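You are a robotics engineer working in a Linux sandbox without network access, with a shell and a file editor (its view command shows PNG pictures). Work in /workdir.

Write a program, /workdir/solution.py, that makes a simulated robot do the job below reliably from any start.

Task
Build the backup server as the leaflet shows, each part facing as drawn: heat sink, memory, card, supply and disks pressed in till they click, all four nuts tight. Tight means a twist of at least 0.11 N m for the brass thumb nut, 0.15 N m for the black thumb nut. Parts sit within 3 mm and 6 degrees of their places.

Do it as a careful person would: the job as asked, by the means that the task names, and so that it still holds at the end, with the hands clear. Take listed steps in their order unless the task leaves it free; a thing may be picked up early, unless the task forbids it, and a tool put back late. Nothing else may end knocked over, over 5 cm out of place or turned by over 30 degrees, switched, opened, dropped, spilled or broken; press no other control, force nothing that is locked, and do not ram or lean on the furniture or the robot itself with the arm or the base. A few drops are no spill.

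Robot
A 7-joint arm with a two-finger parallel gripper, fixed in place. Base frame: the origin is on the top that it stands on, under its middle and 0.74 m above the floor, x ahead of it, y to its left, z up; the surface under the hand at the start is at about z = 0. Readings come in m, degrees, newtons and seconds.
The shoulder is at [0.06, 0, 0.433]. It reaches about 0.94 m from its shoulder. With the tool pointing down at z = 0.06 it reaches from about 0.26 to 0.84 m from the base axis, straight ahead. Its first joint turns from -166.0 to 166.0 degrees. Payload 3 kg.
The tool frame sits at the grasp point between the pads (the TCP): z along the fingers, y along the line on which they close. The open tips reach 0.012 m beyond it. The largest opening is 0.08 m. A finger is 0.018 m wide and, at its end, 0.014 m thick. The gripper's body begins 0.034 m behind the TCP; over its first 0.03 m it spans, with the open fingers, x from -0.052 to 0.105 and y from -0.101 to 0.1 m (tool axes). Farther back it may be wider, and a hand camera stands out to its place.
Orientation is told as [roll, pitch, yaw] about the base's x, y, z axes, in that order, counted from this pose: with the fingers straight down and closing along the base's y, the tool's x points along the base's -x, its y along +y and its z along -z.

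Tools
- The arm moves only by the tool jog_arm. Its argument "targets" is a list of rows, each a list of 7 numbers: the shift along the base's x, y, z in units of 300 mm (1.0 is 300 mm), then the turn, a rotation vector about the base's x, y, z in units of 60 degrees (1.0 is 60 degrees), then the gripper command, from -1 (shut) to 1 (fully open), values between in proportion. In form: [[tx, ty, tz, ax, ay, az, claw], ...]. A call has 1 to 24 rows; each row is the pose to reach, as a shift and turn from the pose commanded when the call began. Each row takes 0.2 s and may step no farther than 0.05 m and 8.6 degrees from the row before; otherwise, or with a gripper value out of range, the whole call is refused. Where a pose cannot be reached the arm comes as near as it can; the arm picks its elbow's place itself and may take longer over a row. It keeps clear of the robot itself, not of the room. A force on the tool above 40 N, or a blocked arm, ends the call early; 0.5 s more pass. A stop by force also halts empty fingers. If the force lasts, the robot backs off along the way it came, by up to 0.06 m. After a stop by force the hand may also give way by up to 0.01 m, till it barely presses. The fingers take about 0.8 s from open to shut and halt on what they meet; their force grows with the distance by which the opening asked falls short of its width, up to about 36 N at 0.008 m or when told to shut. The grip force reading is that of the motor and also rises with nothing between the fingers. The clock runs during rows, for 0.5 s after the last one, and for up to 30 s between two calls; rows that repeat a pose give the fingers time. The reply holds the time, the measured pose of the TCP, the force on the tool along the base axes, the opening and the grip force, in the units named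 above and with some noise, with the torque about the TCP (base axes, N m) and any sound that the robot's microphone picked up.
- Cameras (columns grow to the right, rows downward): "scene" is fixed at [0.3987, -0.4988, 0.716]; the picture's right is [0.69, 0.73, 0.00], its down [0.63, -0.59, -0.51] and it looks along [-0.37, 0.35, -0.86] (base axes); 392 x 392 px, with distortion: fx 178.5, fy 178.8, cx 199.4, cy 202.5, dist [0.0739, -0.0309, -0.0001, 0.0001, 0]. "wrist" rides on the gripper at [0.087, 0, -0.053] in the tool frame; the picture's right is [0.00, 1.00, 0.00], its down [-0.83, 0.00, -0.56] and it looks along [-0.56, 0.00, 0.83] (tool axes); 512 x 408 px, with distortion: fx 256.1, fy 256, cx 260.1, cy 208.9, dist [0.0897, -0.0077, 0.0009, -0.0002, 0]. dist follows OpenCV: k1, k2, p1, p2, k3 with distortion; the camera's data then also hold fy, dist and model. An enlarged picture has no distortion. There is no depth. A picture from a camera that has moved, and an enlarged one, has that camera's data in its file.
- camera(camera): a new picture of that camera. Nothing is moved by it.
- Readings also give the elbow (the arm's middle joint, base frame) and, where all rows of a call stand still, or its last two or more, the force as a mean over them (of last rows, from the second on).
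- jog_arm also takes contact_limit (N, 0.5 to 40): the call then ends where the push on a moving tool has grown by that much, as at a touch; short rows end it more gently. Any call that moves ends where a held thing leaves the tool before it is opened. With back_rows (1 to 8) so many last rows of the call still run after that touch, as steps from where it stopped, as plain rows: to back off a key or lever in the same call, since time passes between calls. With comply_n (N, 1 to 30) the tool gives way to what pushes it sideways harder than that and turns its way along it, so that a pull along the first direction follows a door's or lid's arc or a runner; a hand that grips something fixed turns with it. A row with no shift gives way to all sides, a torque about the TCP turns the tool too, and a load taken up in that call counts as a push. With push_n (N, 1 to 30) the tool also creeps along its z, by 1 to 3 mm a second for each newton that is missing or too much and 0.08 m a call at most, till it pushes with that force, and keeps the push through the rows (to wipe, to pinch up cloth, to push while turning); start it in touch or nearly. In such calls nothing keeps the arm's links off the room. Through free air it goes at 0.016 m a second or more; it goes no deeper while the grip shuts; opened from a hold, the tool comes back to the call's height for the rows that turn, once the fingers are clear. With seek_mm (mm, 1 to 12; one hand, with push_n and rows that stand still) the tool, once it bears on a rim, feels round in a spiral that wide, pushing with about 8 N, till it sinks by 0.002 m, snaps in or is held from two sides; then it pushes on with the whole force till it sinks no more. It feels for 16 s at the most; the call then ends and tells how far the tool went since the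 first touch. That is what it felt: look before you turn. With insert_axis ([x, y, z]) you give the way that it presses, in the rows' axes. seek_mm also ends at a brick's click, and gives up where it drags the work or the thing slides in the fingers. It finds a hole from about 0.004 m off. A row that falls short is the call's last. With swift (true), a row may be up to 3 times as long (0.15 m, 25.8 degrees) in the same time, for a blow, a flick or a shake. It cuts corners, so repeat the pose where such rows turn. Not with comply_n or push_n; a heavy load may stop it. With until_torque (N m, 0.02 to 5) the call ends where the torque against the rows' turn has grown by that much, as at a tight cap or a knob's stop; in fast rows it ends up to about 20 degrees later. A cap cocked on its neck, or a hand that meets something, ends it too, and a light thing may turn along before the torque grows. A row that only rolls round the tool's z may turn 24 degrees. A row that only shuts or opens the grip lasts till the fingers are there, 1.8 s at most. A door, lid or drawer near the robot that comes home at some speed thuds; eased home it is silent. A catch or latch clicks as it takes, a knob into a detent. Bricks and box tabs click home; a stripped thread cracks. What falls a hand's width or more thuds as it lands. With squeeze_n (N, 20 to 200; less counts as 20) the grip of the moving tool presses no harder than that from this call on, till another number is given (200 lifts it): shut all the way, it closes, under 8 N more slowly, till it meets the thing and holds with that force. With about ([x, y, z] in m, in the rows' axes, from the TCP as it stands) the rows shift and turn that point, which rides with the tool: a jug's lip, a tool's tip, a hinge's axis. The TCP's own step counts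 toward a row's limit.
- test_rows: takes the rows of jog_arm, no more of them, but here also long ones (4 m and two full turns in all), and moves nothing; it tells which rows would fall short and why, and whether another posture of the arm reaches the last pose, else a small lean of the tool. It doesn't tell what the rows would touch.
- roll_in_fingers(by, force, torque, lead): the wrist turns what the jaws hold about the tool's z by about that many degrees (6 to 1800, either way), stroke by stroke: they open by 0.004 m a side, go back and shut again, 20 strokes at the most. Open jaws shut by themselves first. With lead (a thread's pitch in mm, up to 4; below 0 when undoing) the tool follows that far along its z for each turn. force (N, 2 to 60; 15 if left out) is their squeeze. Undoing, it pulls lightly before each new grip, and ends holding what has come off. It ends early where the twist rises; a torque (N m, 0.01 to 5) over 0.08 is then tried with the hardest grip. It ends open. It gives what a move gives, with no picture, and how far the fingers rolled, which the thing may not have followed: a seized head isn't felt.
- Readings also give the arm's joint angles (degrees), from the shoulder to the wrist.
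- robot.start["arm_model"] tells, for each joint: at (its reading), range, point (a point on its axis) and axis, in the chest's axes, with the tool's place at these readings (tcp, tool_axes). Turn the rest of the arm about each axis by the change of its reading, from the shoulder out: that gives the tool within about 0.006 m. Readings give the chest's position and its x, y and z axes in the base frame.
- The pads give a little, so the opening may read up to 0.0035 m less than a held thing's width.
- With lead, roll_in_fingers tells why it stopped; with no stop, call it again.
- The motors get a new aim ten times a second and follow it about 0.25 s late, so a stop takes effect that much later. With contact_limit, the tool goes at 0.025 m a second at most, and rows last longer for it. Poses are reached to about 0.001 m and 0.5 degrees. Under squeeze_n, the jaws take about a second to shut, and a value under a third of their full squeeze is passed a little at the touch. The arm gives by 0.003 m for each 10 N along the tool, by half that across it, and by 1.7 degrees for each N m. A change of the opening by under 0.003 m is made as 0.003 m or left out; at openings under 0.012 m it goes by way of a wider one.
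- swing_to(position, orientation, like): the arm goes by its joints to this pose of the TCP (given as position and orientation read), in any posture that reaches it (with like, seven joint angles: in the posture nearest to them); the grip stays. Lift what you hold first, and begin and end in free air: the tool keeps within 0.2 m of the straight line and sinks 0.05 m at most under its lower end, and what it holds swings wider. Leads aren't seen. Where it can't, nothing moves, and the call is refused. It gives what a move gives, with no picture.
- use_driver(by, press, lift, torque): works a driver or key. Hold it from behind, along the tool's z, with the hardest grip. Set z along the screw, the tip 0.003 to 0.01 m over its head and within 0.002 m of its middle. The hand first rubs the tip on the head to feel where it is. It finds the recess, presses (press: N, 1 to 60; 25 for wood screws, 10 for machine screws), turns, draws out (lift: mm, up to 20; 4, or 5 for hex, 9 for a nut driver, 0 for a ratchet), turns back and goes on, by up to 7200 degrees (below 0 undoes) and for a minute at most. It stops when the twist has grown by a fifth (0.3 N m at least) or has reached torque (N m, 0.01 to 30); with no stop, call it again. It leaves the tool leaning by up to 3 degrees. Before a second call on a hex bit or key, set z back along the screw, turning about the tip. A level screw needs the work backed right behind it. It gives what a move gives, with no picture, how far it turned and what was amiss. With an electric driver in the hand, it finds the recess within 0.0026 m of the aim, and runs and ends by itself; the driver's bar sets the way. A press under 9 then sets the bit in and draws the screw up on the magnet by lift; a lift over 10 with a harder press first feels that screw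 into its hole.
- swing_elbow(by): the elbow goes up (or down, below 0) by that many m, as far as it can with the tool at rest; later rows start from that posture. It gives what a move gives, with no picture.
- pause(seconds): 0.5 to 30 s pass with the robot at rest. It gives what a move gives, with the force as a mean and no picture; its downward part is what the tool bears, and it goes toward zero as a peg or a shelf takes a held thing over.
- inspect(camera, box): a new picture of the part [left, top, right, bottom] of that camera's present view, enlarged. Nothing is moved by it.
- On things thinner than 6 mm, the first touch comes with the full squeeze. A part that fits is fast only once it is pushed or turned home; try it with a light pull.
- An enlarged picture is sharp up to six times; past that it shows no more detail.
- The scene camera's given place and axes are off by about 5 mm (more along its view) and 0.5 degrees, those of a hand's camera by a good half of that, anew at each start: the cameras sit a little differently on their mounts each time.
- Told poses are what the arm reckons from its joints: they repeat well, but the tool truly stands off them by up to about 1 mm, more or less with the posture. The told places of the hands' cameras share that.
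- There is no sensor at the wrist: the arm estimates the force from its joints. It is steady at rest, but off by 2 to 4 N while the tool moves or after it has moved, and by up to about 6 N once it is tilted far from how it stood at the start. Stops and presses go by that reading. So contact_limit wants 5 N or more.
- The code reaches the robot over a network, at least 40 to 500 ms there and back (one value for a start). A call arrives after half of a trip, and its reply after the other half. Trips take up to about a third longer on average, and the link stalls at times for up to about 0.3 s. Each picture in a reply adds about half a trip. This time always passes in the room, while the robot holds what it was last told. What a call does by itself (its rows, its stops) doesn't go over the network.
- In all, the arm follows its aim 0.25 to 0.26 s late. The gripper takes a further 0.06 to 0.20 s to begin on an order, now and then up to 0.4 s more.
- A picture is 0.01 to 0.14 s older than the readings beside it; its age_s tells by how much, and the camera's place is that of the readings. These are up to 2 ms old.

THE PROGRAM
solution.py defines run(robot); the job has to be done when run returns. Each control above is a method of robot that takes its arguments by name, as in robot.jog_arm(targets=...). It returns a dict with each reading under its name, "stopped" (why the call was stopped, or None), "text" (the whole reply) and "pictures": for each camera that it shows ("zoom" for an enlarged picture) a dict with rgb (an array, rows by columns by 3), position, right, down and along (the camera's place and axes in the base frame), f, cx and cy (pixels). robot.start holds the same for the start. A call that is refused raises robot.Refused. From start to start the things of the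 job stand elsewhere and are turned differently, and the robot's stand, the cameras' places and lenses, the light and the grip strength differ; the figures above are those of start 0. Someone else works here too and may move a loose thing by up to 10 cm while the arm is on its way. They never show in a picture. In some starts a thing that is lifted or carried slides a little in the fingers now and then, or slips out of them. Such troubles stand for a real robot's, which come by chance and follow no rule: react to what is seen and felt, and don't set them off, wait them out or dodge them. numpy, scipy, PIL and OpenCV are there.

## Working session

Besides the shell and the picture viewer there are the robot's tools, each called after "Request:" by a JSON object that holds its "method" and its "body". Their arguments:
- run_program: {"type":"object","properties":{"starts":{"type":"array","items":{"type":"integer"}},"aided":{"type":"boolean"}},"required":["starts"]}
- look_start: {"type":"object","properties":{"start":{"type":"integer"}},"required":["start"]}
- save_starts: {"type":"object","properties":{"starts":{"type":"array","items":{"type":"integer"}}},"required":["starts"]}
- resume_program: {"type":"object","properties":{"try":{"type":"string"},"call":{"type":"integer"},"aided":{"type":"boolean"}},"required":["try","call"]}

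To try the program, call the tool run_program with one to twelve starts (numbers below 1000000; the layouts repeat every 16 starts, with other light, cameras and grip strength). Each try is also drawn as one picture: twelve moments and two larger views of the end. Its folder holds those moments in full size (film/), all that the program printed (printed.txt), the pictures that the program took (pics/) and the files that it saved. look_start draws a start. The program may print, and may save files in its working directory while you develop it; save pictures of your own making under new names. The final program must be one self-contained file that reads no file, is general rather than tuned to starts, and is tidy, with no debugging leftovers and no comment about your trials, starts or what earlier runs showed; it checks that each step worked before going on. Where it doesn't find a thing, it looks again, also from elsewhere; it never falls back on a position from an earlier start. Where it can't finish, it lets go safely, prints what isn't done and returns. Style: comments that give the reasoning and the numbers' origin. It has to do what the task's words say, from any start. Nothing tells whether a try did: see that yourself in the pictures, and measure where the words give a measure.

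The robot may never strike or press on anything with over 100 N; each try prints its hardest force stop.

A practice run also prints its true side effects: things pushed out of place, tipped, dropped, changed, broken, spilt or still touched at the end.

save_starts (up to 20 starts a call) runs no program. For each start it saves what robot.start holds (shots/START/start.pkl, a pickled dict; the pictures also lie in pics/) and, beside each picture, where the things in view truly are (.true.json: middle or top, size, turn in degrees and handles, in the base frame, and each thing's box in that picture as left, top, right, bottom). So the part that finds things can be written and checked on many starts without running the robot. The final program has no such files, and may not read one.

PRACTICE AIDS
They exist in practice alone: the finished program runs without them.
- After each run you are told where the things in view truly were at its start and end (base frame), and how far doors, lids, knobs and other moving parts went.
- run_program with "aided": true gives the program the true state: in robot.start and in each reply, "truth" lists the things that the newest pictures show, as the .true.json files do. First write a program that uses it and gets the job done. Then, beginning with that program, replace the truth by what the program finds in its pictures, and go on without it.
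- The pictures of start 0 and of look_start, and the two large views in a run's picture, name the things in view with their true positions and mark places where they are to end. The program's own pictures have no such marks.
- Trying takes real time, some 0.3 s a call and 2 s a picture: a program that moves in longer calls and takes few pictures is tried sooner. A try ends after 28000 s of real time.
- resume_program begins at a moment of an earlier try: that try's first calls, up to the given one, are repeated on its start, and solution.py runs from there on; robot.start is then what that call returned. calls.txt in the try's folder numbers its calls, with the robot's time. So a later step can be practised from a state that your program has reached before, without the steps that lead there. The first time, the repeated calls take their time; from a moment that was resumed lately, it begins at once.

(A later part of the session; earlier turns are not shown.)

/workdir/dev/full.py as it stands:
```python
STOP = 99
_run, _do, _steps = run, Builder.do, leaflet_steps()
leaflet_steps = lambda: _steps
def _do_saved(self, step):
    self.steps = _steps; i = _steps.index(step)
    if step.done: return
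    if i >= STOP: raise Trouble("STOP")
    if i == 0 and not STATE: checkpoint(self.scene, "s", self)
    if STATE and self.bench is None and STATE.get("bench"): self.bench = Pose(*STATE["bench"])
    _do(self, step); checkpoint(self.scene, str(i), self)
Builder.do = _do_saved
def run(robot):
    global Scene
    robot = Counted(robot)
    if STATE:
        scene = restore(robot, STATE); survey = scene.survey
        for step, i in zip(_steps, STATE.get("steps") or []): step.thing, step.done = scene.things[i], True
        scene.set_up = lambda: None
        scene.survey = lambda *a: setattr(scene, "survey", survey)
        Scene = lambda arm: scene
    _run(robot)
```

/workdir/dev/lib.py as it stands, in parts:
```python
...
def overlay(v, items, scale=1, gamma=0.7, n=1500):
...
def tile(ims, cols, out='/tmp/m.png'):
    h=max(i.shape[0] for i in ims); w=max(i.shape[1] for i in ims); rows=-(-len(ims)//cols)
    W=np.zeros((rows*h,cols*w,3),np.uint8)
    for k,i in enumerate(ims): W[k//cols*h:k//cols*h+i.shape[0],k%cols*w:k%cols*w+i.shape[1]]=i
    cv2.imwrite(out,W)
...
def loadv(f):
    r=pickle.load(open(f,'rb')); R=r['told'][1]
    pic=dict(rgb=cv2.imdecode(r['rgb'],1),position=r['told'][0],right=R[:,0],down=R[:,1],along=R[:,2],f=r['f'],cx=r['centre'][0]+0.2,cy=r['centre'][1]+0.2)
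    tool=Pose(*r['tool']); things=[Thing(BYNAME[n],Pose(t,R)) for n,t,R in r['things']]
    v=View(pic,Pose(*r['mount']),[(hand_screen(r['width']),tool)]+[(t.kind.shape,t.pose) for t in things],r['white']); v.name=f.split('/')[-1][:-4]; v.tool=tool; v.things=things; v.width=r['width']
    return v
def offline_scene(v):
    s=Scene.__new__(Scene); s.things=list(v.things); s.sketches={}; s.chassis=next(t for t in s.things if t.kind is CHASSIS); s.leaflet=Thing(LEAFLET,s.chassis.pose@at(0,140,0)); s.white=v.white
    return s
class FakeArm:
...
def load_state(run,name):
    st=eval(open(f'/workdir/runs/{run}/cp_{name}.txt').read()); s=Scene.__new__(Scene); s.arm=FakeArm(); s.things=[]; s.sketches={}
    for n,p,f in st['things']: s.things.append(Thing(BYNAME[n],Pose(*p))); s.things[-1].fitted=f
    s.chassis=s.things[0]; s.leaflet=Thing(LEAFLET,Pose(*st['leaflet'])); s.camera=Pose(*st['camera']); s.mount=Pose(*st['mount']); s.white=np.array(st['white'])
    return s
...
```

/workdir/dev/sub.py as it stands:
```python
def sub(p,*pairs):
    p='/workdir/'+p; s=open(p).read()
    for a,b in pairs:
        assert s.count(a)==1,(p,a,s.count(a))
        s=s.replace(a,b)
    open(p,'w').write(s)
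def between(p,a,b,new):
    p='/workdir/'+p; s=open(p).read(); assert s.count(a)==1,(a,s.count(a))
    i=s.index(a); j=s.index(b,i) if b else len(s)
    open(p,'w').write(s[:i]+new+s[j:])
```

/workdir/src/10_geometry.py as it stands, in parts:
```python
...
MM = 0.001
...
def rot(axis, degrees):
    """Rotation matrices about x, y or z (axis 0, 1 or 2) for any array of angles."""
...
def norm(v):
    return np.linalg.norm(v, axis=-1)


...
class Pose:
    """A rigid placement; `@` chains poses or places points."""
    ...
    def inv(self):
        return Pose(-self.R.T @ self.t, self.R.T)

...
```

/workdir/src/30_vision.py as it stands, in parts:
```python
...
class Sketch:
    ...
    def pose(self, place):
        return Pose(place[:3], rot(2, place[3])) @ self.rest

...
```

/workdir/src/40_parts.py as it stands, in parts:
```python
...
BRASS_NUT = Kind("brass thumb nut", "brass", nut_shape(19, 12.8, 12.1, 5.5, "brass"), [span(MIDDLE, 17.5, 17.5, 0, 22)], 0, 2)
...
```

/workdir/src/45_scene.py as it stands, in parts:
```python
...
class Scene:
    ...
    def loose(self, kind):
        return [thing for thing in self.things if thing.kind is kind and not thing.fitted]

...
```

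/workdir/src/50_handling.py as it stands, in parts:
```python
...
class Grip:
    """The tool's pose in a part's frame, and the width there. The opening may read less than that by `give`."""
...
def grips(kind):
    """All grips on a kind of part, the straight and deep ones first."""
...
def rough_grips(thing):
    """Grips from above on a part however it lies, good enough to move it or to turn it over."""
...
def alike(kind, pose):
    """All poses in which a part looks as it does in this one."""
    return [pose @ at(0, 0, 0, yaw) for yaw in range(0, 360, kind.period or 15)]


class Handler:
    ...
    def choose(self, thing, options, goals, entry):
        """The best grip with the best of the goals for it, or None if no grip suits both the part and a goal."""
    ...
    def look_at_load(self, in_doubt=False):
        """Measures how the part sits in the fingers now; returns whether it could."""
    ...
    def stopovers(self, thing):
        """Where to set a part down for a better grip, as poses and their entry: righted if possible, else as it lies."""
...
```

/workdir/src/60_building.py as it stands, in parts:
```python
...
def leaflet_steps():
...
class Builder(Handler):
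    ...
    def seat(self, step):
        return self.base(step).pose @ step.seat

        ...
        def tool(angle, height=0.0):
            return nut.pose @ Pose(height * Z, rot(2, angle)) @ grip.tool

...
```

```bash
cd /workdir && cat src/50_handling.py
```

```text
# ---------------------------------------------------------------------------------------------------------------------
# Handling: picking a part up and bringing it to its place
# ---------------------------------------------------------------------------------------------------------------------

# Where each part is gripped: a point in its frame (mm), the closing line's yaw (0 is along y) and its width there (mm).
# The tips reach 6 mm past the point, which keeps them clear of the rims and neighbours at the part's place.
DISK_HOLDS = [((18, 0, 108), 90, 29.4), ((0, 0, 88), 90, 69.7)]
HOLDS = {BOARD: [((*CHIPSET, 12), 0, 22), ((*CHIPSET, 22.5), 90, 22)],
         BRASS_NUT: [((0, 0, 17), 0, 17.5)],
         PROCESSOR: [((0, 0, 7.8), yaw, 33.8) for yaw in (0, 90)],
         HEAT_SINK: [((0, 0, 23), yaw, 46) for yaw in (0, 90)],
         MEMORY: [((0, 0, 21), 90, 68)],
         CARD: [((0, -12, 36), 90, 13.8), ((0, 0, 35), 0, 44)],
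         SUPPLY: [((0, 0, 27), 0, 43.3)],
         FAN: [((0, 0, 40), 90, 15), ((0, 0, 39), 0, 50)],
         DISKS["blue"]: DISK_HOLDS, DISKS["orange"]: DISK_HOLDS,
         BAR: [((0, 0, 8), 90, 16)],
         BLACK_NUT: [((0, 0, 16), 0, 22.5)]}
HOLDER_DEPTHS = {MEMORY: 7 * MM, CARD: 7 * MM, **dict.fromkeys(DISKS.values(), 20 * MM)}  # of the holders on the mats
PAD_POINT = 6 * MM  # beyond the TCP
# Close to the robot's foot only narrow ranges of lean fit, so the small leans come in fine steps.
LEANS = sorted({*range(-132, 133, 12), *range(-52, 53, 4)})
ROUGH_LEANS = (0, 12, -12, 20, -20, 30, 38, 42, -36, 52, -52, 66)
WIDEST = 0.073  # what the fingers can take with some play
PLAY, RELEASE = 9 * MM, 5 * MM  # the fingers open this much wider than the part, to take it and to let it go
HOVER = 22 * MM  # a part is lined up this far above where it first meets its seat, in case it has slid down
BACK = Pose(-0.05 * Z)  # drawn back like this from a grip, the camera has a good view of the part
TOUCH = 7  # N; the force reading wanders by up to 4 N while the arm moves
MAT_LEVEL = Boxes.of([(-1000, 1000, -1000, 1000, -100, MAT / MM)])
CARRY_FLOOR = Boxes.of([(-1000, 1000, -1000, 1000, -100, 50)])  # room for a low thing that someone has moved


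class Grip:
    """The tool's pose in a part's frame, and the width there. The opening may read less than that by `give`."""

    def __init__(self, tool, width, cost=0.0, give=0.0045):
        self.tool, self.width, self.cost, self.give = tool, width, cost, give

    def opening(self, play):
        return min(self.width + play, FULL_OPENING)


def grips(kind):
    """All grips on a kind of part, the straight and deep ones first."""
    found = []
    for rank, (point, yaw, width) in enumerate(HOLDS[kind]):
        for turn, lean, back in itertools.product(range(0, 360, 180 if kind.period else 15), LEANS, (0, 1.5, 3, 4.5)):
            tool = Pose(np.array(point) * MM, tool_turn(yaw + turn, lean)) @ Pose(-(PAD_POINT + back * MM) * Z)
            bite = kind.shape.high[2] - min((tool @ (np.array([x, 0, 12]) * MM))[2] for x in (-9, 9))
            if abs(lean) > 45 or bite > 0.0035:  # how far the deeper corner of a tip gets below the part's top
                found.append(Grip(tool, width * MM, 0.2 * rank + 0.15 * back + 0.8 * bool(lean) + abs(lean) / 60))
    room = HAND.gaps(*stack([grip.tool for grip in found]), kind.hull)
    return sorted((grip for grip, gap in zip(found, room) if gap > 0.002), key=lambda grip: grip.cost)


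def rough_grips(thing):
    """Grips from above on a part however it lies, good enough to move it or to turn it over."""
    flat, upright = thing.flattened()
    first, found = math.degrees(math.atan2(*flat.pose.R[1::-1, np.argmin(upright)])), []
    for turn in range(0, 360, 90 if thing.kind.period else 15):
        axes = flat.pose.R.T @ rot(2, first + turn)  # along the pads, along the closing line and up, in the part's frame
        low, high = np.array([thing.kind.shape.extent(axis) for axis in axes.T]).T
        size = high - low
        depth = min(size[2] - 0.0013, 0.017)
        for lean, aside in itertools.product(ROUGH_LEANS, (0, -0.27, 0.27)) if size[1] < WIDEST else ():
            # The tips' lowest corner goes that deep, and the middle of what the pads then cover goes on the spot.
            R, corner = tool_turn(0, lean), np.array([-9 * np.sign(lean), 0, 12]) * MM
            inwards = R @ (PAD_POINT * Z - corner)
            place = (low + high) / 2 + aside * size * X - min(1, depth / 2 / inwards[2]) * inwards
            tool = Pose(R=axes) @ Pose([*place[:2], high[2] - depth] - R @ corner, R)
            askew = turn % 90 and not upright[2]
            found.append(Grip(tool, size[1], 1.8 + abs(lean) / 60 + 1.5 * abs(aside) + bool(askew), size[1] / 2.5))
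    return found


def quarter_turns(kind, turn):
    """How many turns about a closing line bring a part upright from a rest. Upside down counts as the worst."""
    up = np.argmax(abs(turn[2]))
    if up == 2:
        return 0 if turn[2, 2] > 0 else 3
    return 1 if (kind.shape.high - kind.shape.low)[1 - up] < WIDEST else 2


def alike(kind, pose):
    """All poses in which a part looks as it does in this one."""
    return [pose @ at(0, 0, 0, yaw) for yaw in range(0, 360, kind.period or 15)]


class Handler:
    def __init__(self, scene):
        self.scene, self.arm = scene, scene.arm
        self.held = self.grip = self.taken = None  # `taken` is the tool's pose on the part when it last moved there
        self.grips = {kind: grips(kind) for kind in KINDS}
        self.bench = None  # the place that the mainboard came from: flat, free and easy to reach
        self.intent, self.failures = None, []  # the tool's pose that is being worked at, and those that did not work out

    def ease(self, tool, clearance, rise=0.05):
        """How comfortably the tool gets to a pose and away again: up to 2, and below 0 where it cannot."""
        if tool.R[2, 2] > -0.35 or clearance.to_things([tool]) < 0.001 or HAND.gaps(*stack([tool]), MAT_LEVEL)[0] < 0.002:
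            return -1
        above, back = tool.shifted(rise * Z), tool @ BACK
        way = line(tool, above) + line(tool, back)
        gap = min(clearance.to_things(way), 0.5 * clearance.to_body(way) + 0.001)
        room = clearance.joint_room([tool, above]) if gap > 0.001 else 0
        failed = sum(norm(other.t - tool.t) < 0.02 and norm(turn_between(other.R, tool.R)) < 20 for other in self.failures)
        return (min(gap / 0.006, 1) + min(room / 12, 1)) * 0.35 ** failed if room > 2 and failed < 3 else -1

    def is_reached(self, tools, hover, clearance):
        """The costly checks: a way in to these poses, and the arm's own word where they are close to its body."""
        nearer = [tool.shifted(0.002 * unit((SHOULDER - tool.t) * [1, 1, 0])) for tool in tools]
        return any(clearance.ways_out([hover, *tools])) and all(
            clearance.to_body([tool]) > 0.02 or self.arm.can_reach(tool, clearance.opening) for tool in nearer)

    def choose(self, thing, options, goals, entry):
        """The best grip with the best of the goals for it, or None if no grip suits both the part and a goal."""
        ground = Boxes.of([span(thing.middle / MM, 120, 120, -50, min(thing.lowest, MAT) / MM - 0.3)])
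        obstacles, known = Boxes.join([self.scene.obstacles(thing), ground]), {}
        # A part that looks the same when turned round is still best left facing as it came.
        goal_costs = [norm(turn_between(thing.pose.R, goal.R)) / (150 if thing.kind.period else 900) for goal in goals]

        def key(tool, opening):
            return tuple(np.round(np.r_[tool.t * 200, tool.R.ravel() * 5, opening * 100], 1) + 0)

        def ease(tool, opening, rise):
            if key(tool, opening) not in known:
                known[key(tool, opening)] = self.ease(tool, Clearance(obstacles, opening), rise)
            return known[key(tool, opening)]

        def holds_up(grip, tool, play, hover):
            clearance = self.travelling(thing, grip, grip.opening(play))
            if not self.is_reached([tool], tool.shifted(hover * Z), clearance):
                known[key(tool, clearance.opening)] = -1
            return known[key(tool, clearance.opening)] > 0

        for _ in range(25):
            best, choice = -math.inf, None
            for grip in options:
                if 6 - grip.cost - min(goal_costs) < best:
                    break
                tool = thing.pose @ grip.tool
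                here = ease(tool, grip.opening(PLAY), 0.05)
                merit = here - grip.cost - norm(turn_between(self.arm.aim.R, tool.R)) / 900
                for goal, cost in zip(goals, goal_costs) if here > 0 else ():
                    there = ease(goal @ grip.tool, grip.opening(RELEASE), entry + 0.03) if merit + 4 - cost > best else -1
                    if there > 0 and merit + 2 * there - cost > best:
                        best, choice = merit + 2 * there - cost, (grip, goal)
            if not choice:
                return None
            grip, goal = choice
            LOG("choose", thing.kind.name, best, "cost", grip.cost, "width", grip.width / MM, "lean", round(math.degrees(math.asin(grip.tool.R[2, 0]))), "yaw", round(Pose(R=goal.R @ grip.tool.R @ DOWN).yaw), len(known))
            if (holds_up(grip, thing.pose @ grip.tool, PLAY, 0.02)
                    and holds_up(grip, goal @ grip.tool, RELEASE, entry + HOVER)):
                return choice
        return None

    def travelling(self, *carrying):
        """The clearance for longer moves, as things are now or with a given thing, grip and opening."""
        thing, grip, opening = carrying or (self.held, self.grip, self.arm.opening)
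        load = thing and thing.kind.hull.placed(grip.tool.inv)
        return Clearance(Boxes.join([self.scene.obstacles(thing), CARRY_FLOOR]), opening, load)

    def rise(self):
        self.arm.rise(self.travelling())

    def come_over(self, hover, *onward):
        """Travels to open air near a pose and comes in to it, in a posture that can go on through further poses."""
        self.intent, clearance = onward[0], self.travelling()
        for above, outside in itertools.islice(clearance.ways_out([hover, *onward]), 3):
            if self.arm.travel([outside, above, hover, *onward], clearance):
                return self.arm.go(above, hover)
        raise Hindered("found no clear way to " + np.array2string(hover.t, precision=3))

    def pick(self, thing, goals, entry, roughly=False):
        """Picks a part up with a grip that also suits one of the goals; returns that goal, or None if no grip does."""
        arm, scene, kind = self.arm, self.scene, thing.kind
        seen_from_afar = False
        for _ in range(4):
            options = sorted(self.grips[kind] + (rough_grips(thing) if roughly else []), key=lambda grip: grip.cost)
            choice = self.choose(thing, options, goals, entry)
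            if not choice:
                return None
            grip, goal = choice
            arm.set_opening(grip.opening(PLAY))
            planned = thing.pose @ grip.tool
            self.come_over(planned @ BACK, planned)
            if not scene.refresh(thing) and not seen_from_afar:
                seen_from_afar = scene.look_again(thing)
                if not seen_from_afar:
                    scene.lose(thing)
                    raise Trouble("the " + kind.name + " is no longer where it was")
                continue
            tool = thing.pose @ grip.tool
            LOG("pick", kind.name, "off plan", (tool.t - planned.t) / MM, turn_between(planned.R, tool.R))
            if (norm(tool.t - planned.t) < 0.01 and norm(turn_between(planned.R, tool.R)) < 8
                    and self.ease(tool.shifted(0.0005 * Z), Clearance(scene.obstacles(thing), arm.opening)) > 0):
                break
            self.rise()
        else:
            raise Hindered("the " + kind.name + " is not seen the same way twice")
        arm.settle(tool @ Pose(-0.02 * Z))
        # A part that lies flat offers so little that the tips go down till they touch the ground.
        to_ground = 0.003 * Z * (thing.middle[2] - thing.lowest < 0.0025)
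        stopped = arm.shift(tool.t - arm.pose.t - to_ground, step=0.004, contact_limit=TOUCH)
        if stopped and norm(tool.t - arm.pose.t) > 0.003:
            self.back_off()
            raise Hindered("the fingers met something beside the " + kind.name)
        arm.set_opening(0)
        LOG("  gripped", arm.width / MM, (arm.pose.t - tool.t) / MM)
        if not -grip.give < arm.width - grip.width < 0.003:
            arm.set_opening(grip.opening(PLAY))
            self.back_off()
            raise Hindered("the fingers did not close on the " + kind.name)
        if thing.home is None and thing.pose.tilt < 5:
            thing.home = thing.pose
        self.bench = self.bench or thing.home
        self.held, self.taken, thing.level = thing, thing.pose.inv @ arm.pose, None
        self.grip = Grip(self.taken, grip.width)
        arm.go(arm.aim.shifted(0.025 * Z), step=0.006)
        self.check_load()
        self.rise()
        return goal

    def held_pose(self):
        return self.arm.pose @ self.grip.tool.inv

    def has_dropped(self):
        return self.held is not None and self.arm.width < min(self.grip.width - 0.006, self.grip.width / 2)

    def check_load(self):
        if self.has_dropped():
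            raise Trouble("the " + self.held.kind.name + " slipped out")

    def look_at_load(self, in_doubt=False):
        """Measures how the part sits in the fingers now; returns whether it could."""
        self.check_load()
        thing, kind, pads = self.held, self.held.kind, self.taken @ Pose(PAD_POINT * Z)
        before = thing.pose = self.arm.pose @ self.taken.inv
        view = self.scene.close_up(before @ kind.shape.corners, 0.018, thing)
        pose, sureness = self.scene.measure(kind, before, [view], (0.7, 0.7, 0.5, 0.7, 0.8, 1.1), pads)
        LOG("  load", view.name, sureness, (before.inv @ pose).t / MM, turn_between(np.eye(3), (before.inv @ pose).R))
        # Between the pads a part can only slide in their plane (mm) and turn about the closing line.
        slides = itertools.product((0, -6, 6), (0, 5, 10, 15, 20, -5), (0, -10, 10, -20, 20))
        to_beat, in_sight = sureness + 0.06, view.cover(kind.shape, before) + 0.01
        for x, z, turn in slides if in_doubt or sureness < 0.58 else [(0, 0, 0)]:
            guess = nudged(before, pads, np.array([x * MM, 0, z * MM, 0, turn, 0]))
            slid, share = self.scene.measure(kind, guess, [view], (3, 1.2, 3, 1.5, 5, 2.5), pads)
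            merit = share * min(1, 0.1 + view.cover(kind.shape, slid) / in_sight) - 0.002 * norm(slid.t - before.t) / MM
            if merit > max(to_beat, 0.4):
                pose, sureness, to_beat, self.taken = slid, share, merit, slid.inv @ self.arm.pose
                LOG("  slid", sureness, (before.inv @ pose).t / MM, turn_between(np.eye(3), (before.inv @ pose).R))
        if sureness > 0.35:
            thing.pose, self.grip = pose, Grip(pose.inv @ self.arm.pose, self.grip.width)
        return sureness > 0.35

    def ease_with_load(self, goals, entry):
        """The goal that suits the present grip best, and its ease."""
        clearance = Clearance(self.scene.obstacles(self.held), self.grip.opening(RELEASE))
        return max(((self.ease(goal @ self.grip.tool, clearance, entry + 0.03), goal) for goal in goals),
                   key=lambda option: option[0])

    def feel_in(self, goal):
        """Lets a part that stands on a rim feel for its hole; returns how far it then stays above a pose."""
        self.arm.run_rows([self.arm.aim] * 4, push_n=9, seek_mm=4, insert_axis=[0, 0, -1])
        LOG("  felt", (self.held_pose().t - goal.t) / MM, self.arm.force, self.arm.reply["text"][-230:].replace("\n", " "))
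        self.check_load()
        return (self.held_pose().t - goal.t)[2]

    def lower(self, goal, beyond):
        """Lowers the held part till it touches or is a little beyond a pose; returns how far it stays above that."""
        way = (self.held_pose().t - goal.t)[2] + beyond
        self.arm.shift(-way * Z, step=0.002 if way < 0.035 else 0.004, contact_limit=TOUCH)
        self.check_load()
        LOG("  lowered", (self.held_pose().t - goal.t) / MM, self.arm.force)
        return (self.held_pose().t - goal.t)[2]

    def back_off(self):
        """Draws the hand back along the fingers, as far as it goes."""
        if not self.arm.follow([self.arm.aim @ Pose(-0.02 * Z)], 0.005):
            self.arm.follow([self.arm.aim @ BACK @ Pose(0.02 * Z)])

    def release(self):
        self.held.pose = self.held_pose()
        self.held = None
        self.arm.set_opening(self.grip.opening(RELEASE))
        self.back_off()

    def set_down(self, goal, entry):
        """Sets the held part down for a new grip; `entry` is the depth of the holder there, if any."""
        thing, tool = self.held, goal @ self.grip.tool
        self.come_over(tool.shifted((entry + HOVER) * Z), tool)
        self.look_at_load()
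        self.arm.settle((goal @ self.grip.tool).shifted((entry + 0.006) * Z), self.grip.tool.inv.t)
        short = self.lower(goal, 0.004)
        if entry and short > 0.004:
            short = self.feel_in(goal)
        if short > (0.004 if entry else 0.008):
            self.arm.shift(HOVER * Z, step=0.005)
            raise Hindered("the " + thing.kind.name + " does not come down where it should")
        self.release()
        thing.level = Thing(thing.kind, goal).lowest
        self.rise()

    def stopovers(self, thing):
        """Where to set a part down for a better grip, as poses and their entry: righted if possible, else as it lies."""
        kind, scene = thing.kind, self.scene
        others = [other for other in scene.things if other is not thing]
        if kind in HOLDER_DEPTHS and thing.home:
            yield alike(kind, thing.home), HOLDER_DEPTHS[kind]
        # With a small part, the hand turned on its side only clears the table if the part rests on something tall.
        tops = [other.pose @ (other.kind.shape.high * Z) for other in others
                if other.kind in (SUPPLY, HEAT_SINK) and other.pose.tilt < 8 and kind.shape.radius < 0.04]
        spots = [self.bench @ (x * X) for x in (0, 0.04, -0.04) if self.bench]
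        spots = [spot for spot in spots if all(norm((other.middle - spot)[:2]) > 0.04 for other in others)][:1]
        lying, thin = thing.flattened()[0].pose.R, kind in (MEMORY, CARD)  # thin parts do not stand on an edge
        turns = [RESTS[rest] for rest in kind.rests
                 if quarter_turns(kind, RESTS[rest]) < quarter_turns(kind, lying) and not thin]
        turns = sorted(turns, key=lambda turn: quarter_turns(kind, turn)) + [lying] * (not thin or abs(lying[2, 2]) < 0.5)
        for turn, point in itertools.product(turns, tops + spots if thin else spots + tops):
            resting = [Thing(kind, Pose(R=rot(2, yaw) @ turn)) for yaw in range(0, 360, 15)]
            yield [part.pose.shifted(point - [*part.middle[:2], part.lowest]) for part in resting], 0

    def put_back(self):
        """Gets rid of the held part: at a stopover, or else right below the hand."""
        self.held.pose = self.held_pose()
        for poses, entry in self.stopovers(self.held):
            ease, goal = self.ease_with_load(poses, entry)
            if ease > 0:
                try:
                    return self.set_down(goal, entry)
                except Hindered:
                    self.check_load()
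        self.rise()
        self.arm.shift(-self.arm.pose.t * Z, step=0.004, contact_limit=TOUCH)
        self.release()
        self.rise()

    def fetch(self, thing, goals, entry):
        """Gets a part into the fingers in a grip that suits one of the goals, setting it down in between if need be."""
        visited = []
        for _ in range(6):
            goal = self.pick(thing, goals, entry)
            if goal:
                return goal
            visited.append(Thing(thing.kind, thing.pose))
            for poses, depth in self.stopovers(thing):
                poses = [pose for pose in poses if not any(
                    norm(pose @ thing.kind.shape.middle - before.middle) < 0.01
                    and norm(turn_between(pose.R, before.pose.R)) < 55 for before in visited)]
                stopover = poses and self.pick(thing, poses, depth, True)
                if stopover:
                    self.set_down(stopover, depth)
                    break
            else:
                break
        raise Trouble("no grip suits the " + thing.kind.name)
```

```bash
cd /workdir && cat src/60_building.py src/70_main.py; dev/mk.sh dev/full.py; cat dev/lib.py dev/t_plan.py; ls runs | tail -12; df -h /workdir | tail -1
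```

```text
# ---------------------------------------------------------------------------------------------------------------------
# Building, in the leaflet's order
# ---------------------------------------------------------------------------------------------------------------------

PITCH = {BRASS_NUT: 0.8 * MM, BLACK_NUT: 1 * MM}  # M5 and M6
TIGHT = {BRASS_NUT: 0.11, BLACK_NUT: 0.15}  # N m, from the task
TORQUE_DOUBT = 0.16  # N m; the arm's estimate wanders by up to this much


class Step:
    """A part's seat in the frame of its base. `entry` is how far above that it first meets a rim or stud, and `slack`
    how far above it a light push leaves it (mm)."""

    def __init__(self, kind, base, place, height, entry, slack=0, clicks=False):
        self.kind, self.base, self.seat = kind, base, at(*place, height)
        self.entry, self.slack, self.clicks = entry * MM, slack * MM, clicks
        self.thing, self.done = None, False


def leaflet_steps():
    return ([Step(BOARD, CHASSIS, BOARD_PLACE, STANDOFF, 15)]
            + [Step(BRASS_NUT, BOARD, hole, BOARD_TOP, 12, 5) for hole in HOLES]
            + [Step(PROCESSOR, BOARD, SOCKET, BOARD_TOP, 12, 2.5)]  # the fingertips come to rest on the socket's rim
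            + [Step(HEAT_SINK, BOARD, SOCKET, BOARD_TOP + 6, 6, 2, True)]
            + [Step(MEMORY, BOARD, slot, BOARD_TOP, 7, 8, True) for slot in MEMORY_SLOTS]
            + [Step(CARD, BOARD, CARD_SLOT, BOARD_TOP, 7, 7, True), Step(SUPPLY, CHASSIS, SUPPLY_PLACE, FLOOR, 14, 2, True)]
            + [Step(FAN, CHASSIS, place, FLOOR, 24) for place in FAN_PLACES]
            + [Step(DISKS[colour], CHASSIS, bay, FLOOR, 55, 3, True) for colour, bay in zip(DISK_ORDER, BAYS)]
            + [Step(BAR, CHASSIS, (POSTS[0][0], 0), SHOULDER_OF_POST, 22.3)]
            + [Step(BLACK_NUT, CHASSIS, post, SHOULDER_OF_POST + 10.2, 12.1, 6.2) for post in POSTS])


class Builder(Handler):
    base_is_lost = False

    def base(self, step):
        return next(thing for thing in self.scene.things if thing.kind is step.base)

    def seat(self, step):
        return self.base(step).pose @ step.seat

    def look_at_base(self, step):
        """Measures the chassis or the board round a seat, and moves all that is built so far along with it."""
        base, scene = self.base(step), self.scene
        view = scene.close_up(self.seat(step).t[None], 0.045 + step.kind.shape.radius)
        near, far = (fit(base.kind.shape, base.pose, [view], (shift, shift, 0.7, 0.2, 0.2, shift / 3), Pose(step.seat.t))
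                     for shift in (1.5, 5))
        pose, sureness = far if far[1] > near[1] + 0.05 else near
        LOG("  base", view.name, near[1], far[1], ((pose @ step.seat).t - self.seat(step).t) / MM, turn_between(base.pose.R, pose.R))
        if sureness < 0.33:
            self.base_is_lost = True
            raise Hindered("the " + base.kind.name + " is not seen where it was")
        scene.move_build(pose @ base.pose.inv)

    def press(self, step):
        """Pushes the held part in, ever harder, till it clicks."""
        arm = self.arm
        for push in (14, 22, 30, 30):
            if "snap" in arm.heard or self.has_dropped():
                break
            arm.run_rows([arm.aim] * 6, push_n=push, insert_axis=[0, 0, -1])
            LOG("  pushed", push, (self.held_pose().t - self.seat(step).t) / MM, arm.force, arm.heard)
        arm.go(arm.pose.shifted(0.0005 * Z))
        return "snap" in arm.heard

    def insert(self, step, facing, again):
        """Lines the held part up over its seat and puts it in; returns whether it went home."""
        arm, taken = self.arm, self.taken
        if not self.look_at_load(again):
            raise Hindered("the " + step.kind.name + " is not seen in the fingers")
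        self.look_at_base(step)
        goal = self.seat(step) @ facing
        if taken is not self.taken and self.ease_with_load([goal], step.entry)[0] < 0:
            raise Hindered("the " + step.kind.name + " has slid in the fingers")
        arm.settle((goal @ self.grip.tool).shifted((step.entry + 0.004) * Z), self.grip.tool.inv.t)
        arm.heard = ""
        short, allowed = self.lower(goal, 0.002), step.slack + (0.003 if step.clicks else 0.002)
        if "snap" not in arm.heard and (short > allowed or again and step.clicks):
            short = self.feel_in(goal)
        return short < allowed and (not step.clicks or self.press(step))

    def put_in(self, step):
        arm, scene, kind = self.arm, self.scene, step.kind
        goals = alike(kind, self.seat(step))
        if self.held:
            ease, goal = self.ease_with_load(goals, step.entry)
            if ease < 0.25:  # as good as that is a pose that has failed twice
                self.put_back()
        if not self.held:
            if kind in scene.missing():
                scene.find_again(kind)
            if not scene.loose(kind):
                raise Trouble("the " + kind.name + " is not to be found")
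            # A part that has fallen over may be in the way of the others, so it goes first.
            choices = sorted(scene.loose(kind), key=lambda thing: (thing.attempts // 2, -round(thing.pose.tilt / 10)))
            choices[0].attempts += 1
            goal = self.fetch(choices[0], goals, step.entry)
        thing, facing, tool = self.held, self.seat(step).inv @ goal, goal @ self.grip.tool
        hover = tool.shifted((step.entry + HOVER) * Z)
        self.come_over(hover, tool)
        for again in (False, True, True):
            if self.insert(step, facing, again):
                break
            arm.go(arm.aim.shifted((hover.t - arm.aim.t) * Z), step=0.005)
        else:
            raise Hindered("the " + kind.name + " does not go in")
        self.release()
        thing.pose = (self.seat(step) @ facing).shifted(step.slack * Z * (kind in PITCH))
        self.confirm(step, thing)
        self.rise()

    def confirm(self, step, thing):
        """Looks whether a part that was just let go sits in its place; if not, it counts as loose again."""
        scene = self.scene
        for again in (False, True):
            if again:
                scene.go_look(thing.middle, 0.25, 25)
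                self.look_at_base(step)
            view = scene.close_up(thing.pose @ step.kind.shape.corners, 0.012)
            pose, sureness = scene.measure(step.kind, thing.pose, [view], (1.2, 1.2, 0.5, 0.5, 0.5, 2))
            LOG("  seated", view.name, sureness, (thing.pose.inv @ pose).t / MM, turn_between(thing.pose.R, pose.R))
            if sureness > 0.4 and norm(pose.t - thing.pose.t) < 0.003:
                break
        else:
            raise Trouble("the " + step.kind.name + " does not sit right")
        thing.pose, thing.fitted, step.thing = pose, True, thing

    def stroke_room(self, nut, grip, clearance):
        """How far (degrees) the hand can turn a nut back and forth from a grip, up to 60 each way."""
        angles = np.arange(0, 61, 2)
        free = []
        for side in SIDES:
            things, body = clearance.gaps(*stack([nut @ at(0, 0, 0, side * angle) @ grip.tool for angle in angles]))
            free.append(np.argmin(np.r_[(things > 0.0015) & (body > 0.002), False]) - 1)
        return 2 * min(free)

    def turning_grip(self, nut, way, clearance):
        """The grip that allows the longest strokes on a nut with some way to go down, and half their length."""
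        best, choice, down = -math.inf, None, nut.pose.shifted(-way * Z)
        for grip in self.grips[nut.kind]:
            if 5 - grip.cost / 2 < best:
                break
            room = self.stroke_room(down, grip, clearance) if grip.tool.R[2, 2] < -0.6 else 0
            tool = nut.pose @ grip.tool
            cost = grip.cost / 2 + norm(turn_between(self.arm.aim.R, tool.R)) / 900

            def merit(ease):
                return 3 * math.log(room, 60) + ease - cost

            ease = self.ease(tool, clearance) if room >= 8 and merit(2) > best else -1
            while room >= 8 and ease > 0 and merit(ease) > best:
                tools = [tool] + [down @ at(0, 0, 0, side * room) @ grip.tool for side in (1, 0, -1)]
                if clearance.joint_room(tools) > 3 and self.is_reached(tools, tool @ BACK, self.travelling(None, None, clearance.opening)):
                    best, choice = merit(ease), (grip, room)
                    break
                room *= 0.7
        if not choice:
            raise Trouble("no room to turn the " + nut.kind.name)
        LOG("turning", best, "cost", choice[0].cost, "lean", round(math.degrees(math.asin(choice[0].tool.R[2, 0]))), "yaw", round(Pose(R=nut.pose.R @ choice[0].tool.R @ DOWN).yaw), "room", choice[1])
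        return choice

    def way_to_go(self, step):
        """Measures a nut on its stud; returns how far it is above its seat."""
        nut = step.thing
        self.look_at_base(step)
        view = self.scene.close_up(nut.pose @ nut.kind.shape.corners, 0.012)
        pose, sureness = self.scene.measure(nut.kind, nut.pose, [view], (0.8, 0.8, 2, 0.05, 0.05, 0.05))
        LOG("  nut", view.name, sureness, (pose.t - self.seat(step).t) / MM)
        if sureness < 0.35:
            raise Hindered("the " + nut.kind.name + " is not seen on its stud")
        nut.pose = pose
        return max((pose.t - self.seat(step).t)[2], 0)

    def strokes(self, nut, grip, room, way):
        """Takes a nut and gives it a series of strokes; yields how far each went and whether it ended by torque."""
        arm, opening = self.arm, self.arm.opening

        def tool(angle, height=0.0):
            return nut.pose @ Pose(height * Z, rot(2, angle)) @ grip.tool

        def arc(first, last, height=0.0):
            return [tool(angle, height) for angle in np.linspace(first, last, 2 + int(abs(last - first) / 8.4))]

        arm.settle(tool(0) @ Pose(-0.015 * Z))
        angle = 0
        try:
            if arm.follow([tool(0).shifted(arm.aim.t - arm.pose.t)], step=0.004, contact_limit=TOUCH):
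                raise Hindered("the fingers met something beside the " + nut.kind.name)
            for _ in range(16):  # then it is time to look again, for the chassis may creep
                back = [arm.aim] + arc(angle, room) + [tool(room)] * 2  # open, turn back, wait, shut
                stopped = arm.run_rows(back, [opening] * (len(back) - 1) + [0])
                angle = -turn_between(arm.pose.R, tool(0).R)[2]
                if stopped:  # letting go of a nut under strain can jolt the arm
                    arm.set_opening(opening)
                    continue
                if abs(arm.width - grip.width) > 0.004:
                    raise Hindered("the fingers did not close on the " + nut.kind.name)
                before = arm.pose
                stopped = arm.run_rows(arc(room, -room, -0.0005)[1:], until_torque=TIGHT[nut.kind] + TORQUE_DOUBT)
                stroke, by_torque = -turn_between(before.R, arm.pose.R)[2], "torque" in (stopped or "")
                LOG("   ", 0, round(stroke), arm.reply["wrist_torque"][2], arm.force, arm.width / MM, stopped and stopped[:60])
                sunk = min(stroke / 360 * PITCH[nut.kind], way)
                angle, way, nut.pose = angle - stroke, way - sunk, nut.pose.shifted(-sunk * Z)
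                if stopped and not by_torque and stroke < room:
                    raise Hindered("the arm stopped in a stroke: " + stopped)
                yield stroke, by_torque
        finally:
            arm.set_opening(opening)
            arm.run_rows(arc(angle, 0))
            self.back_off()

    def tighten(self, step):
        """Runs a nut down stroke by stroke, till it resists with well over the twist that is asked."""
        nut, opening = step.thing, self.grips[step.kind][0].opening(7 * MM)
        way = max((nut.pose.t - self.seat(step).t)[2], 0)
        nut.pose = Pose(nut.pose.t, rot(2, nut.pose.yaw))
        grip, room = self.turning_grip(nut, way, Clearance(self.scene.obstacles(nut), opening))
        tools = [nut.pose @ Pose(height * Z, rot(2, angle)) @ grip.tool
                 for height, angle in ((0, 0), (0, room), (0, -room), (-way, -room), (-way, room))]
        self.arm.set_opening(opening)
        self.come_over(tools[0] @ BACK, *tools)
        # The work ends after three stops by torque, or two turns beyond the reckoned way: then the pads have been
        # slipping on a seated nut, which takes 0.25 N m or more at the full squeeze.
        left, stops = way / PITCH[nut.kind] * 360 + 720, []
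        while left > 0 and sum(stops[-5:]) < 3:
            count = len(stops)
            with contextlib.closing(self.strokes(nut, grip, room, self.way_to_go(step))) as series:
                for stroke, by_torque in series:
                    left -= stroke
                    stops.append(by_torque)
                    if left <= 0 or sum(stops[-5:]) >= 3:
                        break
            if len(stops) == count:
                raise Hindered("the hand cannot turn about the " + nut.kind.name)
        # A height shows best from the side.
        if self.way_to_go(step) > 0.001 and not (self.scene.go_look(nut.middle, 0.24, 35) and self.way_to_go(step) < 0.0015):
            raise Trouble("the " + nut.kind.name + " is not down on its seat yet")
        self.rise()

    def recover(self):
        """Gets the hand clear after trouble, and takes in what has changed."""
        if self.has_dropped():
            self.held.pose = self.held_pose()
            self.scene.lose(self.held)
            self.held = None
        self.rise()
        if self.base_is_lost:
            if self.held:
                self.put_back()
            self.scene.move_build(self.scene.find_chassis()[0] @ self.scene.chassis.pose.inv)
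            self.base_is_lost = False

    def give_up(self):
        """Puts down what the hand holds and gets it clear."""
        try:
            self.recover()
            if self.held:
                self.put_back()
        except (Trouble, self.arm.robot.Refused) as trouble:
            print("The hand may not be clear:", trouble)

    def do(self, step):
        for attempt in range(10):
            try:
                if attempt:
                    self.recover()
                if not step.thing:
                    self.put_in(step)
                if step.kind in PITCH:
                    self.tighten(step)
                step.done = True
                return
            except (Trouble, self.arm.robot.Refused) as trouble:
                print(f"{step.kind.name}: {trouble}")
                LOG("TROUBLE", _calls[0], trouble)
                if isinstance(trouble, Hindered) and self.intent and not self.has_dropped():
                    self.failures.append(self.intent)
        raise Trouble("gave up on the " + step.kind.name)


def review(scene, steps):
    """Looks over the finished server; returns the steps whose parts are seen to be out of place."""
    wrong = []
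    for x in (-80, 70):
        scene.go_look(scene.chassis.pose @ (np.array([x, 0, 50]) * MM), 0.27)
        for step in steps:
            thing = step.thing
            if abs((scene.chassis.pose.inv @ thing.middle)[0] / MM - x) > 75 or thing.kind is PROCESSOR:
                continue
            view = scene.close_up(thing.pose @ thing.kind.shape.corners, 0.012)
            if view.cover(thing.kind.shape, thing.pose) > 0.3:
                pose, sureness = scene.measure(thing.kind, thing.pose, [view], (1.5, 1.5, 1, 1, 1, 2))
                LOG("  review", thing.kind.name, view.name, sureness, (pose.t - thing.pose.t) / MM)
                if sureness < 0.25 or norm(pose.t - thing.pose.t) > 0.0045:
                    wrong.append(step)
    return wrong


def run(robot):
    scene = Scene(Arm(robot))
    builder, steps, doubtful = Builder(scene), leaflet_steps(), []
    try:
        scene.set_up()
        scene.survey(KINDS)
        for step in steps:
            builder.do(step)
        doubtful = review(scene, steps)
    except (Trouble, robot.Refused) as trouble:
        print("Stopped:", trouble)
        builder.give_up()
    left = [step.kind.name for step in steps if not step.done]
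    print("Not done: " + ", ".join(left) if left else "The server is built.")
    if doubtful:
        print("Not seen in place at the end: " + ", ".join(step.kind.name for step in doubtful))
built
import glob, pickle, sys, time
for _f in sorted(glob.glob('/workdir/src/*.py')): exec(compile(open(_f).read(), _f, 'exec'))
np.set_printoptions(suppress=True, linewidth=200, precision=3)
def hand_screen(width):
    b=fingers(width); return Shape([(c,h+0.0015,False,None) for c,h in zip(b.centres,b.halves)])
def loadview(f, mount=Pose()):
    r=pickle.load(open(f,'rb')); p=r['pictures']; p=p.get('zoom') or p.get('wrist')
    v=View(p,mount); v.name=f.split('/')[-1][:-4]
    if 'tool' in r: v.tool=Pose(*r['tool']); v.screens=[(hand_screen(r['width_']),v.tool)]
    return v
def overlay(v, items, scale=1, gamma=0.7, n=1500):
    im=(255*(v.rgb[:,:,::-1]/255.)**gamma).astype(np.uint8)
    im=cv2.resize(im,None,fx=scale,fy=scale,interpolation=cv2.INTER_CUBIC)
    for shape,pose in items:
        pts,tg=along(*v.edge_samples(shape,pose,n))
        if not len(pts): continue
        px=v.project(pose@pts); o,s=v.nearest_edges(px,v.normals(pose@pts,tg@pose.R.T),4)
        good=(abs(o[:,8])<1.0)&(s[:,8]>0.3)
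        for q,g in zip((px+0.5)*scale-0.5,good):
            cv2.circle(im,(int(round(q[0]*16)),int(round(q[1]*16))),10,(0,255,0) if g else (255,0,255),-1,cv2.LINE_AA,4)
    cv2.putText(im,getattr(v,'name',''),(3,12),0,0.45,(0,255,255))
    return im
def tile(ims, cols, out='/tmp/m.png'):
    h=max(i.shape[0] for i in ims); w=max(i.shape[1] for i in ims); rows=-(-len(ims)//cols)
    W=np.zeros((rows*h,cols*w,3),np.uint8)
    for k,i in enumerate(ims): W[k//cols*h:k//cols*h+i.shape[0],k%cols*w:k%cols*w+i.shape[1]]=i
    cv2.imwrite(out,W)
import json
NAMES={'server chassis':CHASSIS,'mainboard':BOARD,'processor':PROCESSOR,'cooling fan':FAN,'clamp bar':BAR,'brass thumb nut':BRASS_NUT,'heat sink':HEAT_SINK,'memory module':MEMORY,'network card':CARD,'power supply':SUPPLY,'hard disk':DISKS['blue'],'black thumb nut':BLACK_NUT}
def truth(s):
    th={}
    for f in glob.glob(f'/workdir/shots/{s%16}/pics/*.true.json'):
        for t in json.load(open(f))['things']: th[(t['name'],tuple(t['centre']))]=t
    return list(th.values())
def rectify(v,pose,xr,yr,res):
    xs=np.arange(xr[0],xr[1],res); ys=np.arange(yr[1],yr[0],-res); P=np.stack([*np.meshgrid(xs,ys),np.zeros((len(ys),len(xs)))],-1)*MM
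    return cv2.remap(np.ascontiguousarray(v.rgb[:,:,::-1]),v.project(pose@P).astype(np.float32),None,cv2.INTER_LINEAR)
def LOG(*a): print(*[("%.2f" % x if isinstance(x, float) else x) for x in a])
BYNAME={k.name:k for k in KINDS+[CHASSIS]}
def loadv(f):
    r=pickle.load(open(f,'rb')); R=r['told'][1]
    pic=dict(rgb=cv2.imdecode(r['rgb'],1),position=r['told'][0],right=R[:,0],down=R[:,1],along=R[:,2],f=r['f'],cx=r['centre'][0]+0.2,cy=r['centre'][1]+0.2)
    tool=Pose(*r['tool']); things=[Thing(BYNAME[n],Pose(t,R)) for n,t,R in r['things']]
    v=View(pic,Pose(*r['mount']),[(hand_screen(r['width']),tool)]+[(t.kind.shape,t.pose) for t in things],r['white']); v.name=f.split('/')[-1][:-4]; v.tool=tool; v.things=things; v.width=r['width']
    return v
def offline_scene(v):
    s=Scene.__new__(Scene); s.things=list(v.things); s.sketches={}; s.chassis=next(t for t in s.things if t.kind is CHASSIS); s.leaflet=Thing(LEAFLET,s.chassis.pose@at(0,140,0)); s.white=v.white
    return s
class FakeArm:
    q=np.array([0,20,0,130,0,30,0.]); opening=0.03; width=0.03; aim=pose=Pose([.4,0,.3],DOWN); random=np.random.default_rng(0)
def load_state(run,name):
    st=eval(open(f'/workdir/runs/{run}/cp_{name}.txt').read()); s=Scene.__new__(Scene); s.arm=FakeArm(); s.things=[]; s.sketches={}
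    for n,p,f in st['things']: s.things.append(Thing(BYNAME[n],Pose(*p))); s.things[-1].fitted=f
    s.chassis=s.things[0]; s.leaflet=Thing(LEAFLET,Pose(*st['leaflet'])); s.camera=Pose(*st['camera']); s.mount=Pose(*st['mount']); s.white=np.array(st['white'])
    return s
def scatter(x,y,c,lim,title='',size=(560,380),text=False):
    im=np.full((size[1],size[0],3),255,np.uint8); x=np.array(x,float); y=np.array(y,float)
    fx=lambda v:45+(v-x.min())/(np.ptp(x)+1e-9)*(size[0]-65); fy=lambda v:size[1]-25-(v-y.min())/(np.ptp(y)+1e-9)*(size[1]-50)
    col=cv2.applyColorMap(np.clip((np.array(c)-lim[0])/(lim[1]-lim[0])*255,0,255).astype(np.uint8)[:,None],cv2.COLORMAP_JET)[:,0]
    for v in np.linspace(x.min(),x.max(),7): cv2.putText(im,'%.0f'%v,(int(fx(v))-12,size[1]-6),0,0.4,(0,0,0))
    for v in np.linspace(y.min(),y.max(),7): cv2.putText(im,'%.0f'%v,(2,int(fy(v))+4),0,0.4,(0,0,0))
    for a,b,k,v in zip(x,y,col,c):
        if text: cv2.putText(im,'%.0f'%v,(int(fx(a))-8,int(fy(b))+4),0,0.35,tuple(int(0.75*q) for q in k))
        else: cv2.circle(im,(int(fx(a)),int(fy(b))),4,tuple(map(int,k)),-1)
    cv2.putText(im,title,(50,14),0,0.45,(0,0,0)); return im
exec(open('/workdir/dev/lib.py').read())
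# usage: t_plan.py run checkpoint : plans all grips offline
s=load_state(sys.argv[1],sys.argv[2]); b=Builder(s); FakeArm.can_reach=lambda *a:True; b.bench=next(t.pose for t in s.things if t.kind is BOARD)
if len(sys.argv)>3:
    d=np.array([float(sys.argv[3]),0,0])*MM; s.chassis.pose=s.chassis.pose.shifted(d); s.leaflet.pose=s.leaflet.pose.shifted(d)
for step in leaflet_steps():
    loose=s.loose(step.kind)
    if not loose: print('missing',step.kind.name); continue
    t=min(loose,key=lambda t:t.pose.tilt); t0=time.time()
    if t.pose.tilt>30: t.pose=b.bench
    c=b.choose(t,alike(step.kind,b.seat(step)),step.entry)
    if not c: print('NO GRIP',step.kind.name)
    t.pose=b.seat(step); t.fitted=True
    if step.kind in PITCH:
        try: t.pose=t.pose.shifted(step.slack*Z); b.turning_grip(t,step.slack,Clearance(s.obstacles(t),b.grips[t.kind][0].opening(7*MM)))
        except Trouble as e: print(e)
    if time.time()-t0>2: print('   t',time.time()-t0)
029_start9
030_start3
031_start3
032_start3
033_start0
033_start1
033_start13
033_start2
033_start4
033_start7
033_start8
033_start9
/dev/vda        252G  2.7G   79G   4% /
```

```bash
cd /workdir && export OPENBLAS_NUM_THREADS=1 && python3 - <<'E'
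exec(open('dev/sub.py').read())
sub('dev/t_plan.py',("c=b.choose(t,alike(step.kind,b.seat(step)),step.entry)","c=b.choose(t,b.grips[step.kind],alike(step.kind,b.seat(step)),step.entry)"))
E
cat > /tmp/t_rough.py <<'E'
exec(open('/workdir/dev/lib.py').read())
s=load_state('033_start2','0'); b=Builder(s); FakeArm.can_reach=lambda *a:True; b.bench=Pose(*eval(open('/workdir/runs/033_start2/cp_0.txt').read())['bench'])
for t in s.loose(BRASS_NUT): print(t.middle/MM,t.pose.tilt, t.pose.R[:,2])
t=max(s.loose(BRASS_NUT),key=lambda t:t.pose.tilt)
step=leaflet_steps()[1]
base=t.pose
for yaw in range(0,360,30):
    t.pose=Pose(t.middle,rot(2,yaw)@base.R)@Pose(-t.kind.shape.middle)
    t0=time.time(); print('--yaw',yaw)
    c=b.choose(t,b.grips[t.kind],alike(step.kind,b.seat(step)),step.entry)
    if c: continue
    for i,(poses,depth) in enumerate(b.stopovers(t)):
        opts=sorted(b.grips[t.kind]+rough_grips(t),key=lambda g:g.cost)
        c=b.choose(t,opts,poses,depth)
        if c: print('   stopover',i,c[1].t/MM,c[1].tilt,time.time()-t0); break
    else: print('NONE',time.time()-t0)
E
python3 /tmp/t_rough.py
```

```text
[204.337 229.489  19.209] 0.011258684377417182 [0. 0. 1.]
[103.649 243.121   8.69 ] 89.99492757464515 [-0.626 -0.78   0.   ]
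--yaw 0
choose brass thumb nut 1.28 cost 3.84 width 21.08 lean 50 yaw 66 4801
   stopover 3 [371.122 393.071  16.99 ] 90.0 14.95531964302063
--yaw 30
choose brass thumb nut 2.26 cost 2.84 width 19.00 lean 52 yaw 81 4541
   stopover 3 [365.887 395.377  16.99 ] 90.0 15.07799243927002
--yaw 60
choose brass thumb nut 2.23 cost 2.84 width 19.00 lean 52 yaw 111 4541
   stopover 3 [360.201 394.757  16.99 ] 90.0 15.198329448699951
--yaw 90
choose brass thumb nut 1.28 cost 3.84 width 25.46 lean 12 yaw 66 4801
   stopover 3 [355.587 391.377  16.99 ] 90.0 15.78752326965332
--yaw 120
choose brass thumb nut 2.26 cost 2.84 width 22.10 lean 0 yaw 81 4541
   stopover 3 [353.281 386.143  16.99 ] 90.0 14.942233324050903
--yaw 150
choose brass thumb nut 2.23 cost 2.84 width 22.10 lean 0 yaw 111 4541
   stopover 3 [353.901 380.456  16.99 ] 90.0 15.6069815158844
--yaw 180
choose brass thumb nut 1.65 cost 3.43 width 26.87 lean -34 yaw 96 4801
   stopover 3 [357.281 375.842  16.99 ] 90.0 15.940906524658203
--yaw 210
choose brass thumb nut 2.79 cost 2.34 width 17.50 lean -52 yaw 75 3862
   stopover 1 [ 186.713 -248.173   49.552] 0.0 7.207786321640015
--yaw 240
choose brass thumb nut 2.76 cost 2.34 width 17.50 lean -52 yaw 105 3904
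   stopover 1 [ 186.713 -248.173   49.552] 0.0 7.484345197677612
--yaw 270
choose brass thumb nut 1.67 cost 3.43 width 27.09 lean -23 yaw 81 4801
   stopover 3 [372.816 377.536  16.99 ] 90.0 15.454925298690796
--yaw 300
choose brass thumb nut 2.26 cost 2.84 width 22.10 lean 0 yaw 81 4541
   stopover 3 [375.122 382.77   16.99 ] 90.0 15.324830055236816
--yaw 330
choose brass thumb nut 2.23 cost 2.84 width 22.10 lean 0 yaw 111 4541
   stopover 3 [374.502 388.456  16.99 ] 90.0 15.719159841537476
```

```bash
cd /workdir && export OPENBLAS_NUM_THREADS=1 && grep -n -B6 -A6 "v125" runs/033_start4/log.txt | cut -c1-200; cat > /tmp/t_slide.py <<'E'
exec(open('/workdir/dev/lib.py').read())
v=loadv('/workdir/runs/033_start4/v125.pkl'); s=offline_scene(v)
class A: pose=v.tool; width=v.width
s.arm=A; b=Builder.__new__(Builder); b.scene=s; b.arm=A
t=min(s.things,key=lambda t:norm(t.middle-v.tool.t)); print(t.kind.name)
b.held=t; b.taken=t.pose.inv@v.tool; b.grip=Grip(b.taken,v.width)
v.screens=[(a,p) for a,p in v.screens if p is not t.pose]
s.close_up=lambda *a:v
t0=time.time(); before=t.pose; print(b.look_at_load(), time.time()-t0)
tile([overlay(v,[(t.kind.shape,before)]),overlay(v,[(t.kind.shape,t.pose)])],2)
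E
python3 /tmp/t_slide.py
```

```text
427-swing [ -47.   22.   29.  159. -147.   11.  -53.] 6
428-  examine v124 blue disk [0.52, 0.52, 0.3, 0.49, 0.3, 0.48, 0.3, 0.3, 0.23, 0.29, 0.23, 0.29] [ 387.25 -225.2     7.78] -90 0.00
429-pick blue disk off plan [-0.1  -0.02 -0.23] [-0.04  0.03  0.15]
430-    settle [ 0.13 -0.36 -0.07] [-0.02 -0.17  0.13]
431-  gripped 70.00 [ 0.47 -0.13 -0.32]
432-swing [ -57.   11.   21.  151.  -19.   27. -198.] 6
433:  load v125 0.10 0.47 [ -2.61   5.98 -10.74] [ 1.14  0.58 -0.95]
434-  base v126 0.64 [-0.52 -0.11 -0.72] [ 0.18 -0.04 -0.07]
435-    settle [-0.96  0.23 -0.21] [-0.01  0.05 -0.04]
436-    settle [ 0.54 -0.37  0.09] [-0.01  0.05 -0.04]
437-    settle [ 0.44 -0.37  0.09] [-0.01  0.05 -0.04]
438-    settle [ 0.54 -0.37  0.19] [-0.01  0.05 -0.04]
439-    settle [ 0.16  0.44 -0.51] [-0.01  0.15 -0.04]
blue disk
  load v125 0.14 [ 1.056 -3.121 -1.742] [-1.532 -0.573  0.086]
  slid 0.74 [  1.103  -3.544 -13.521] [-1.61  -0.549  0.534]
  slid 0.74 [  1.092  -3.468 -13.51 ] [-1.573 -0.549  0.541]
  slid 0.74 [  1.097  -3.586 -13.51 ] [-1.642 -0.544  0.536]
  slid 0.75 [  1.079  -3.436 -13.533] [-1.54  -0.535  0.518]
True 8.964005708694458
```

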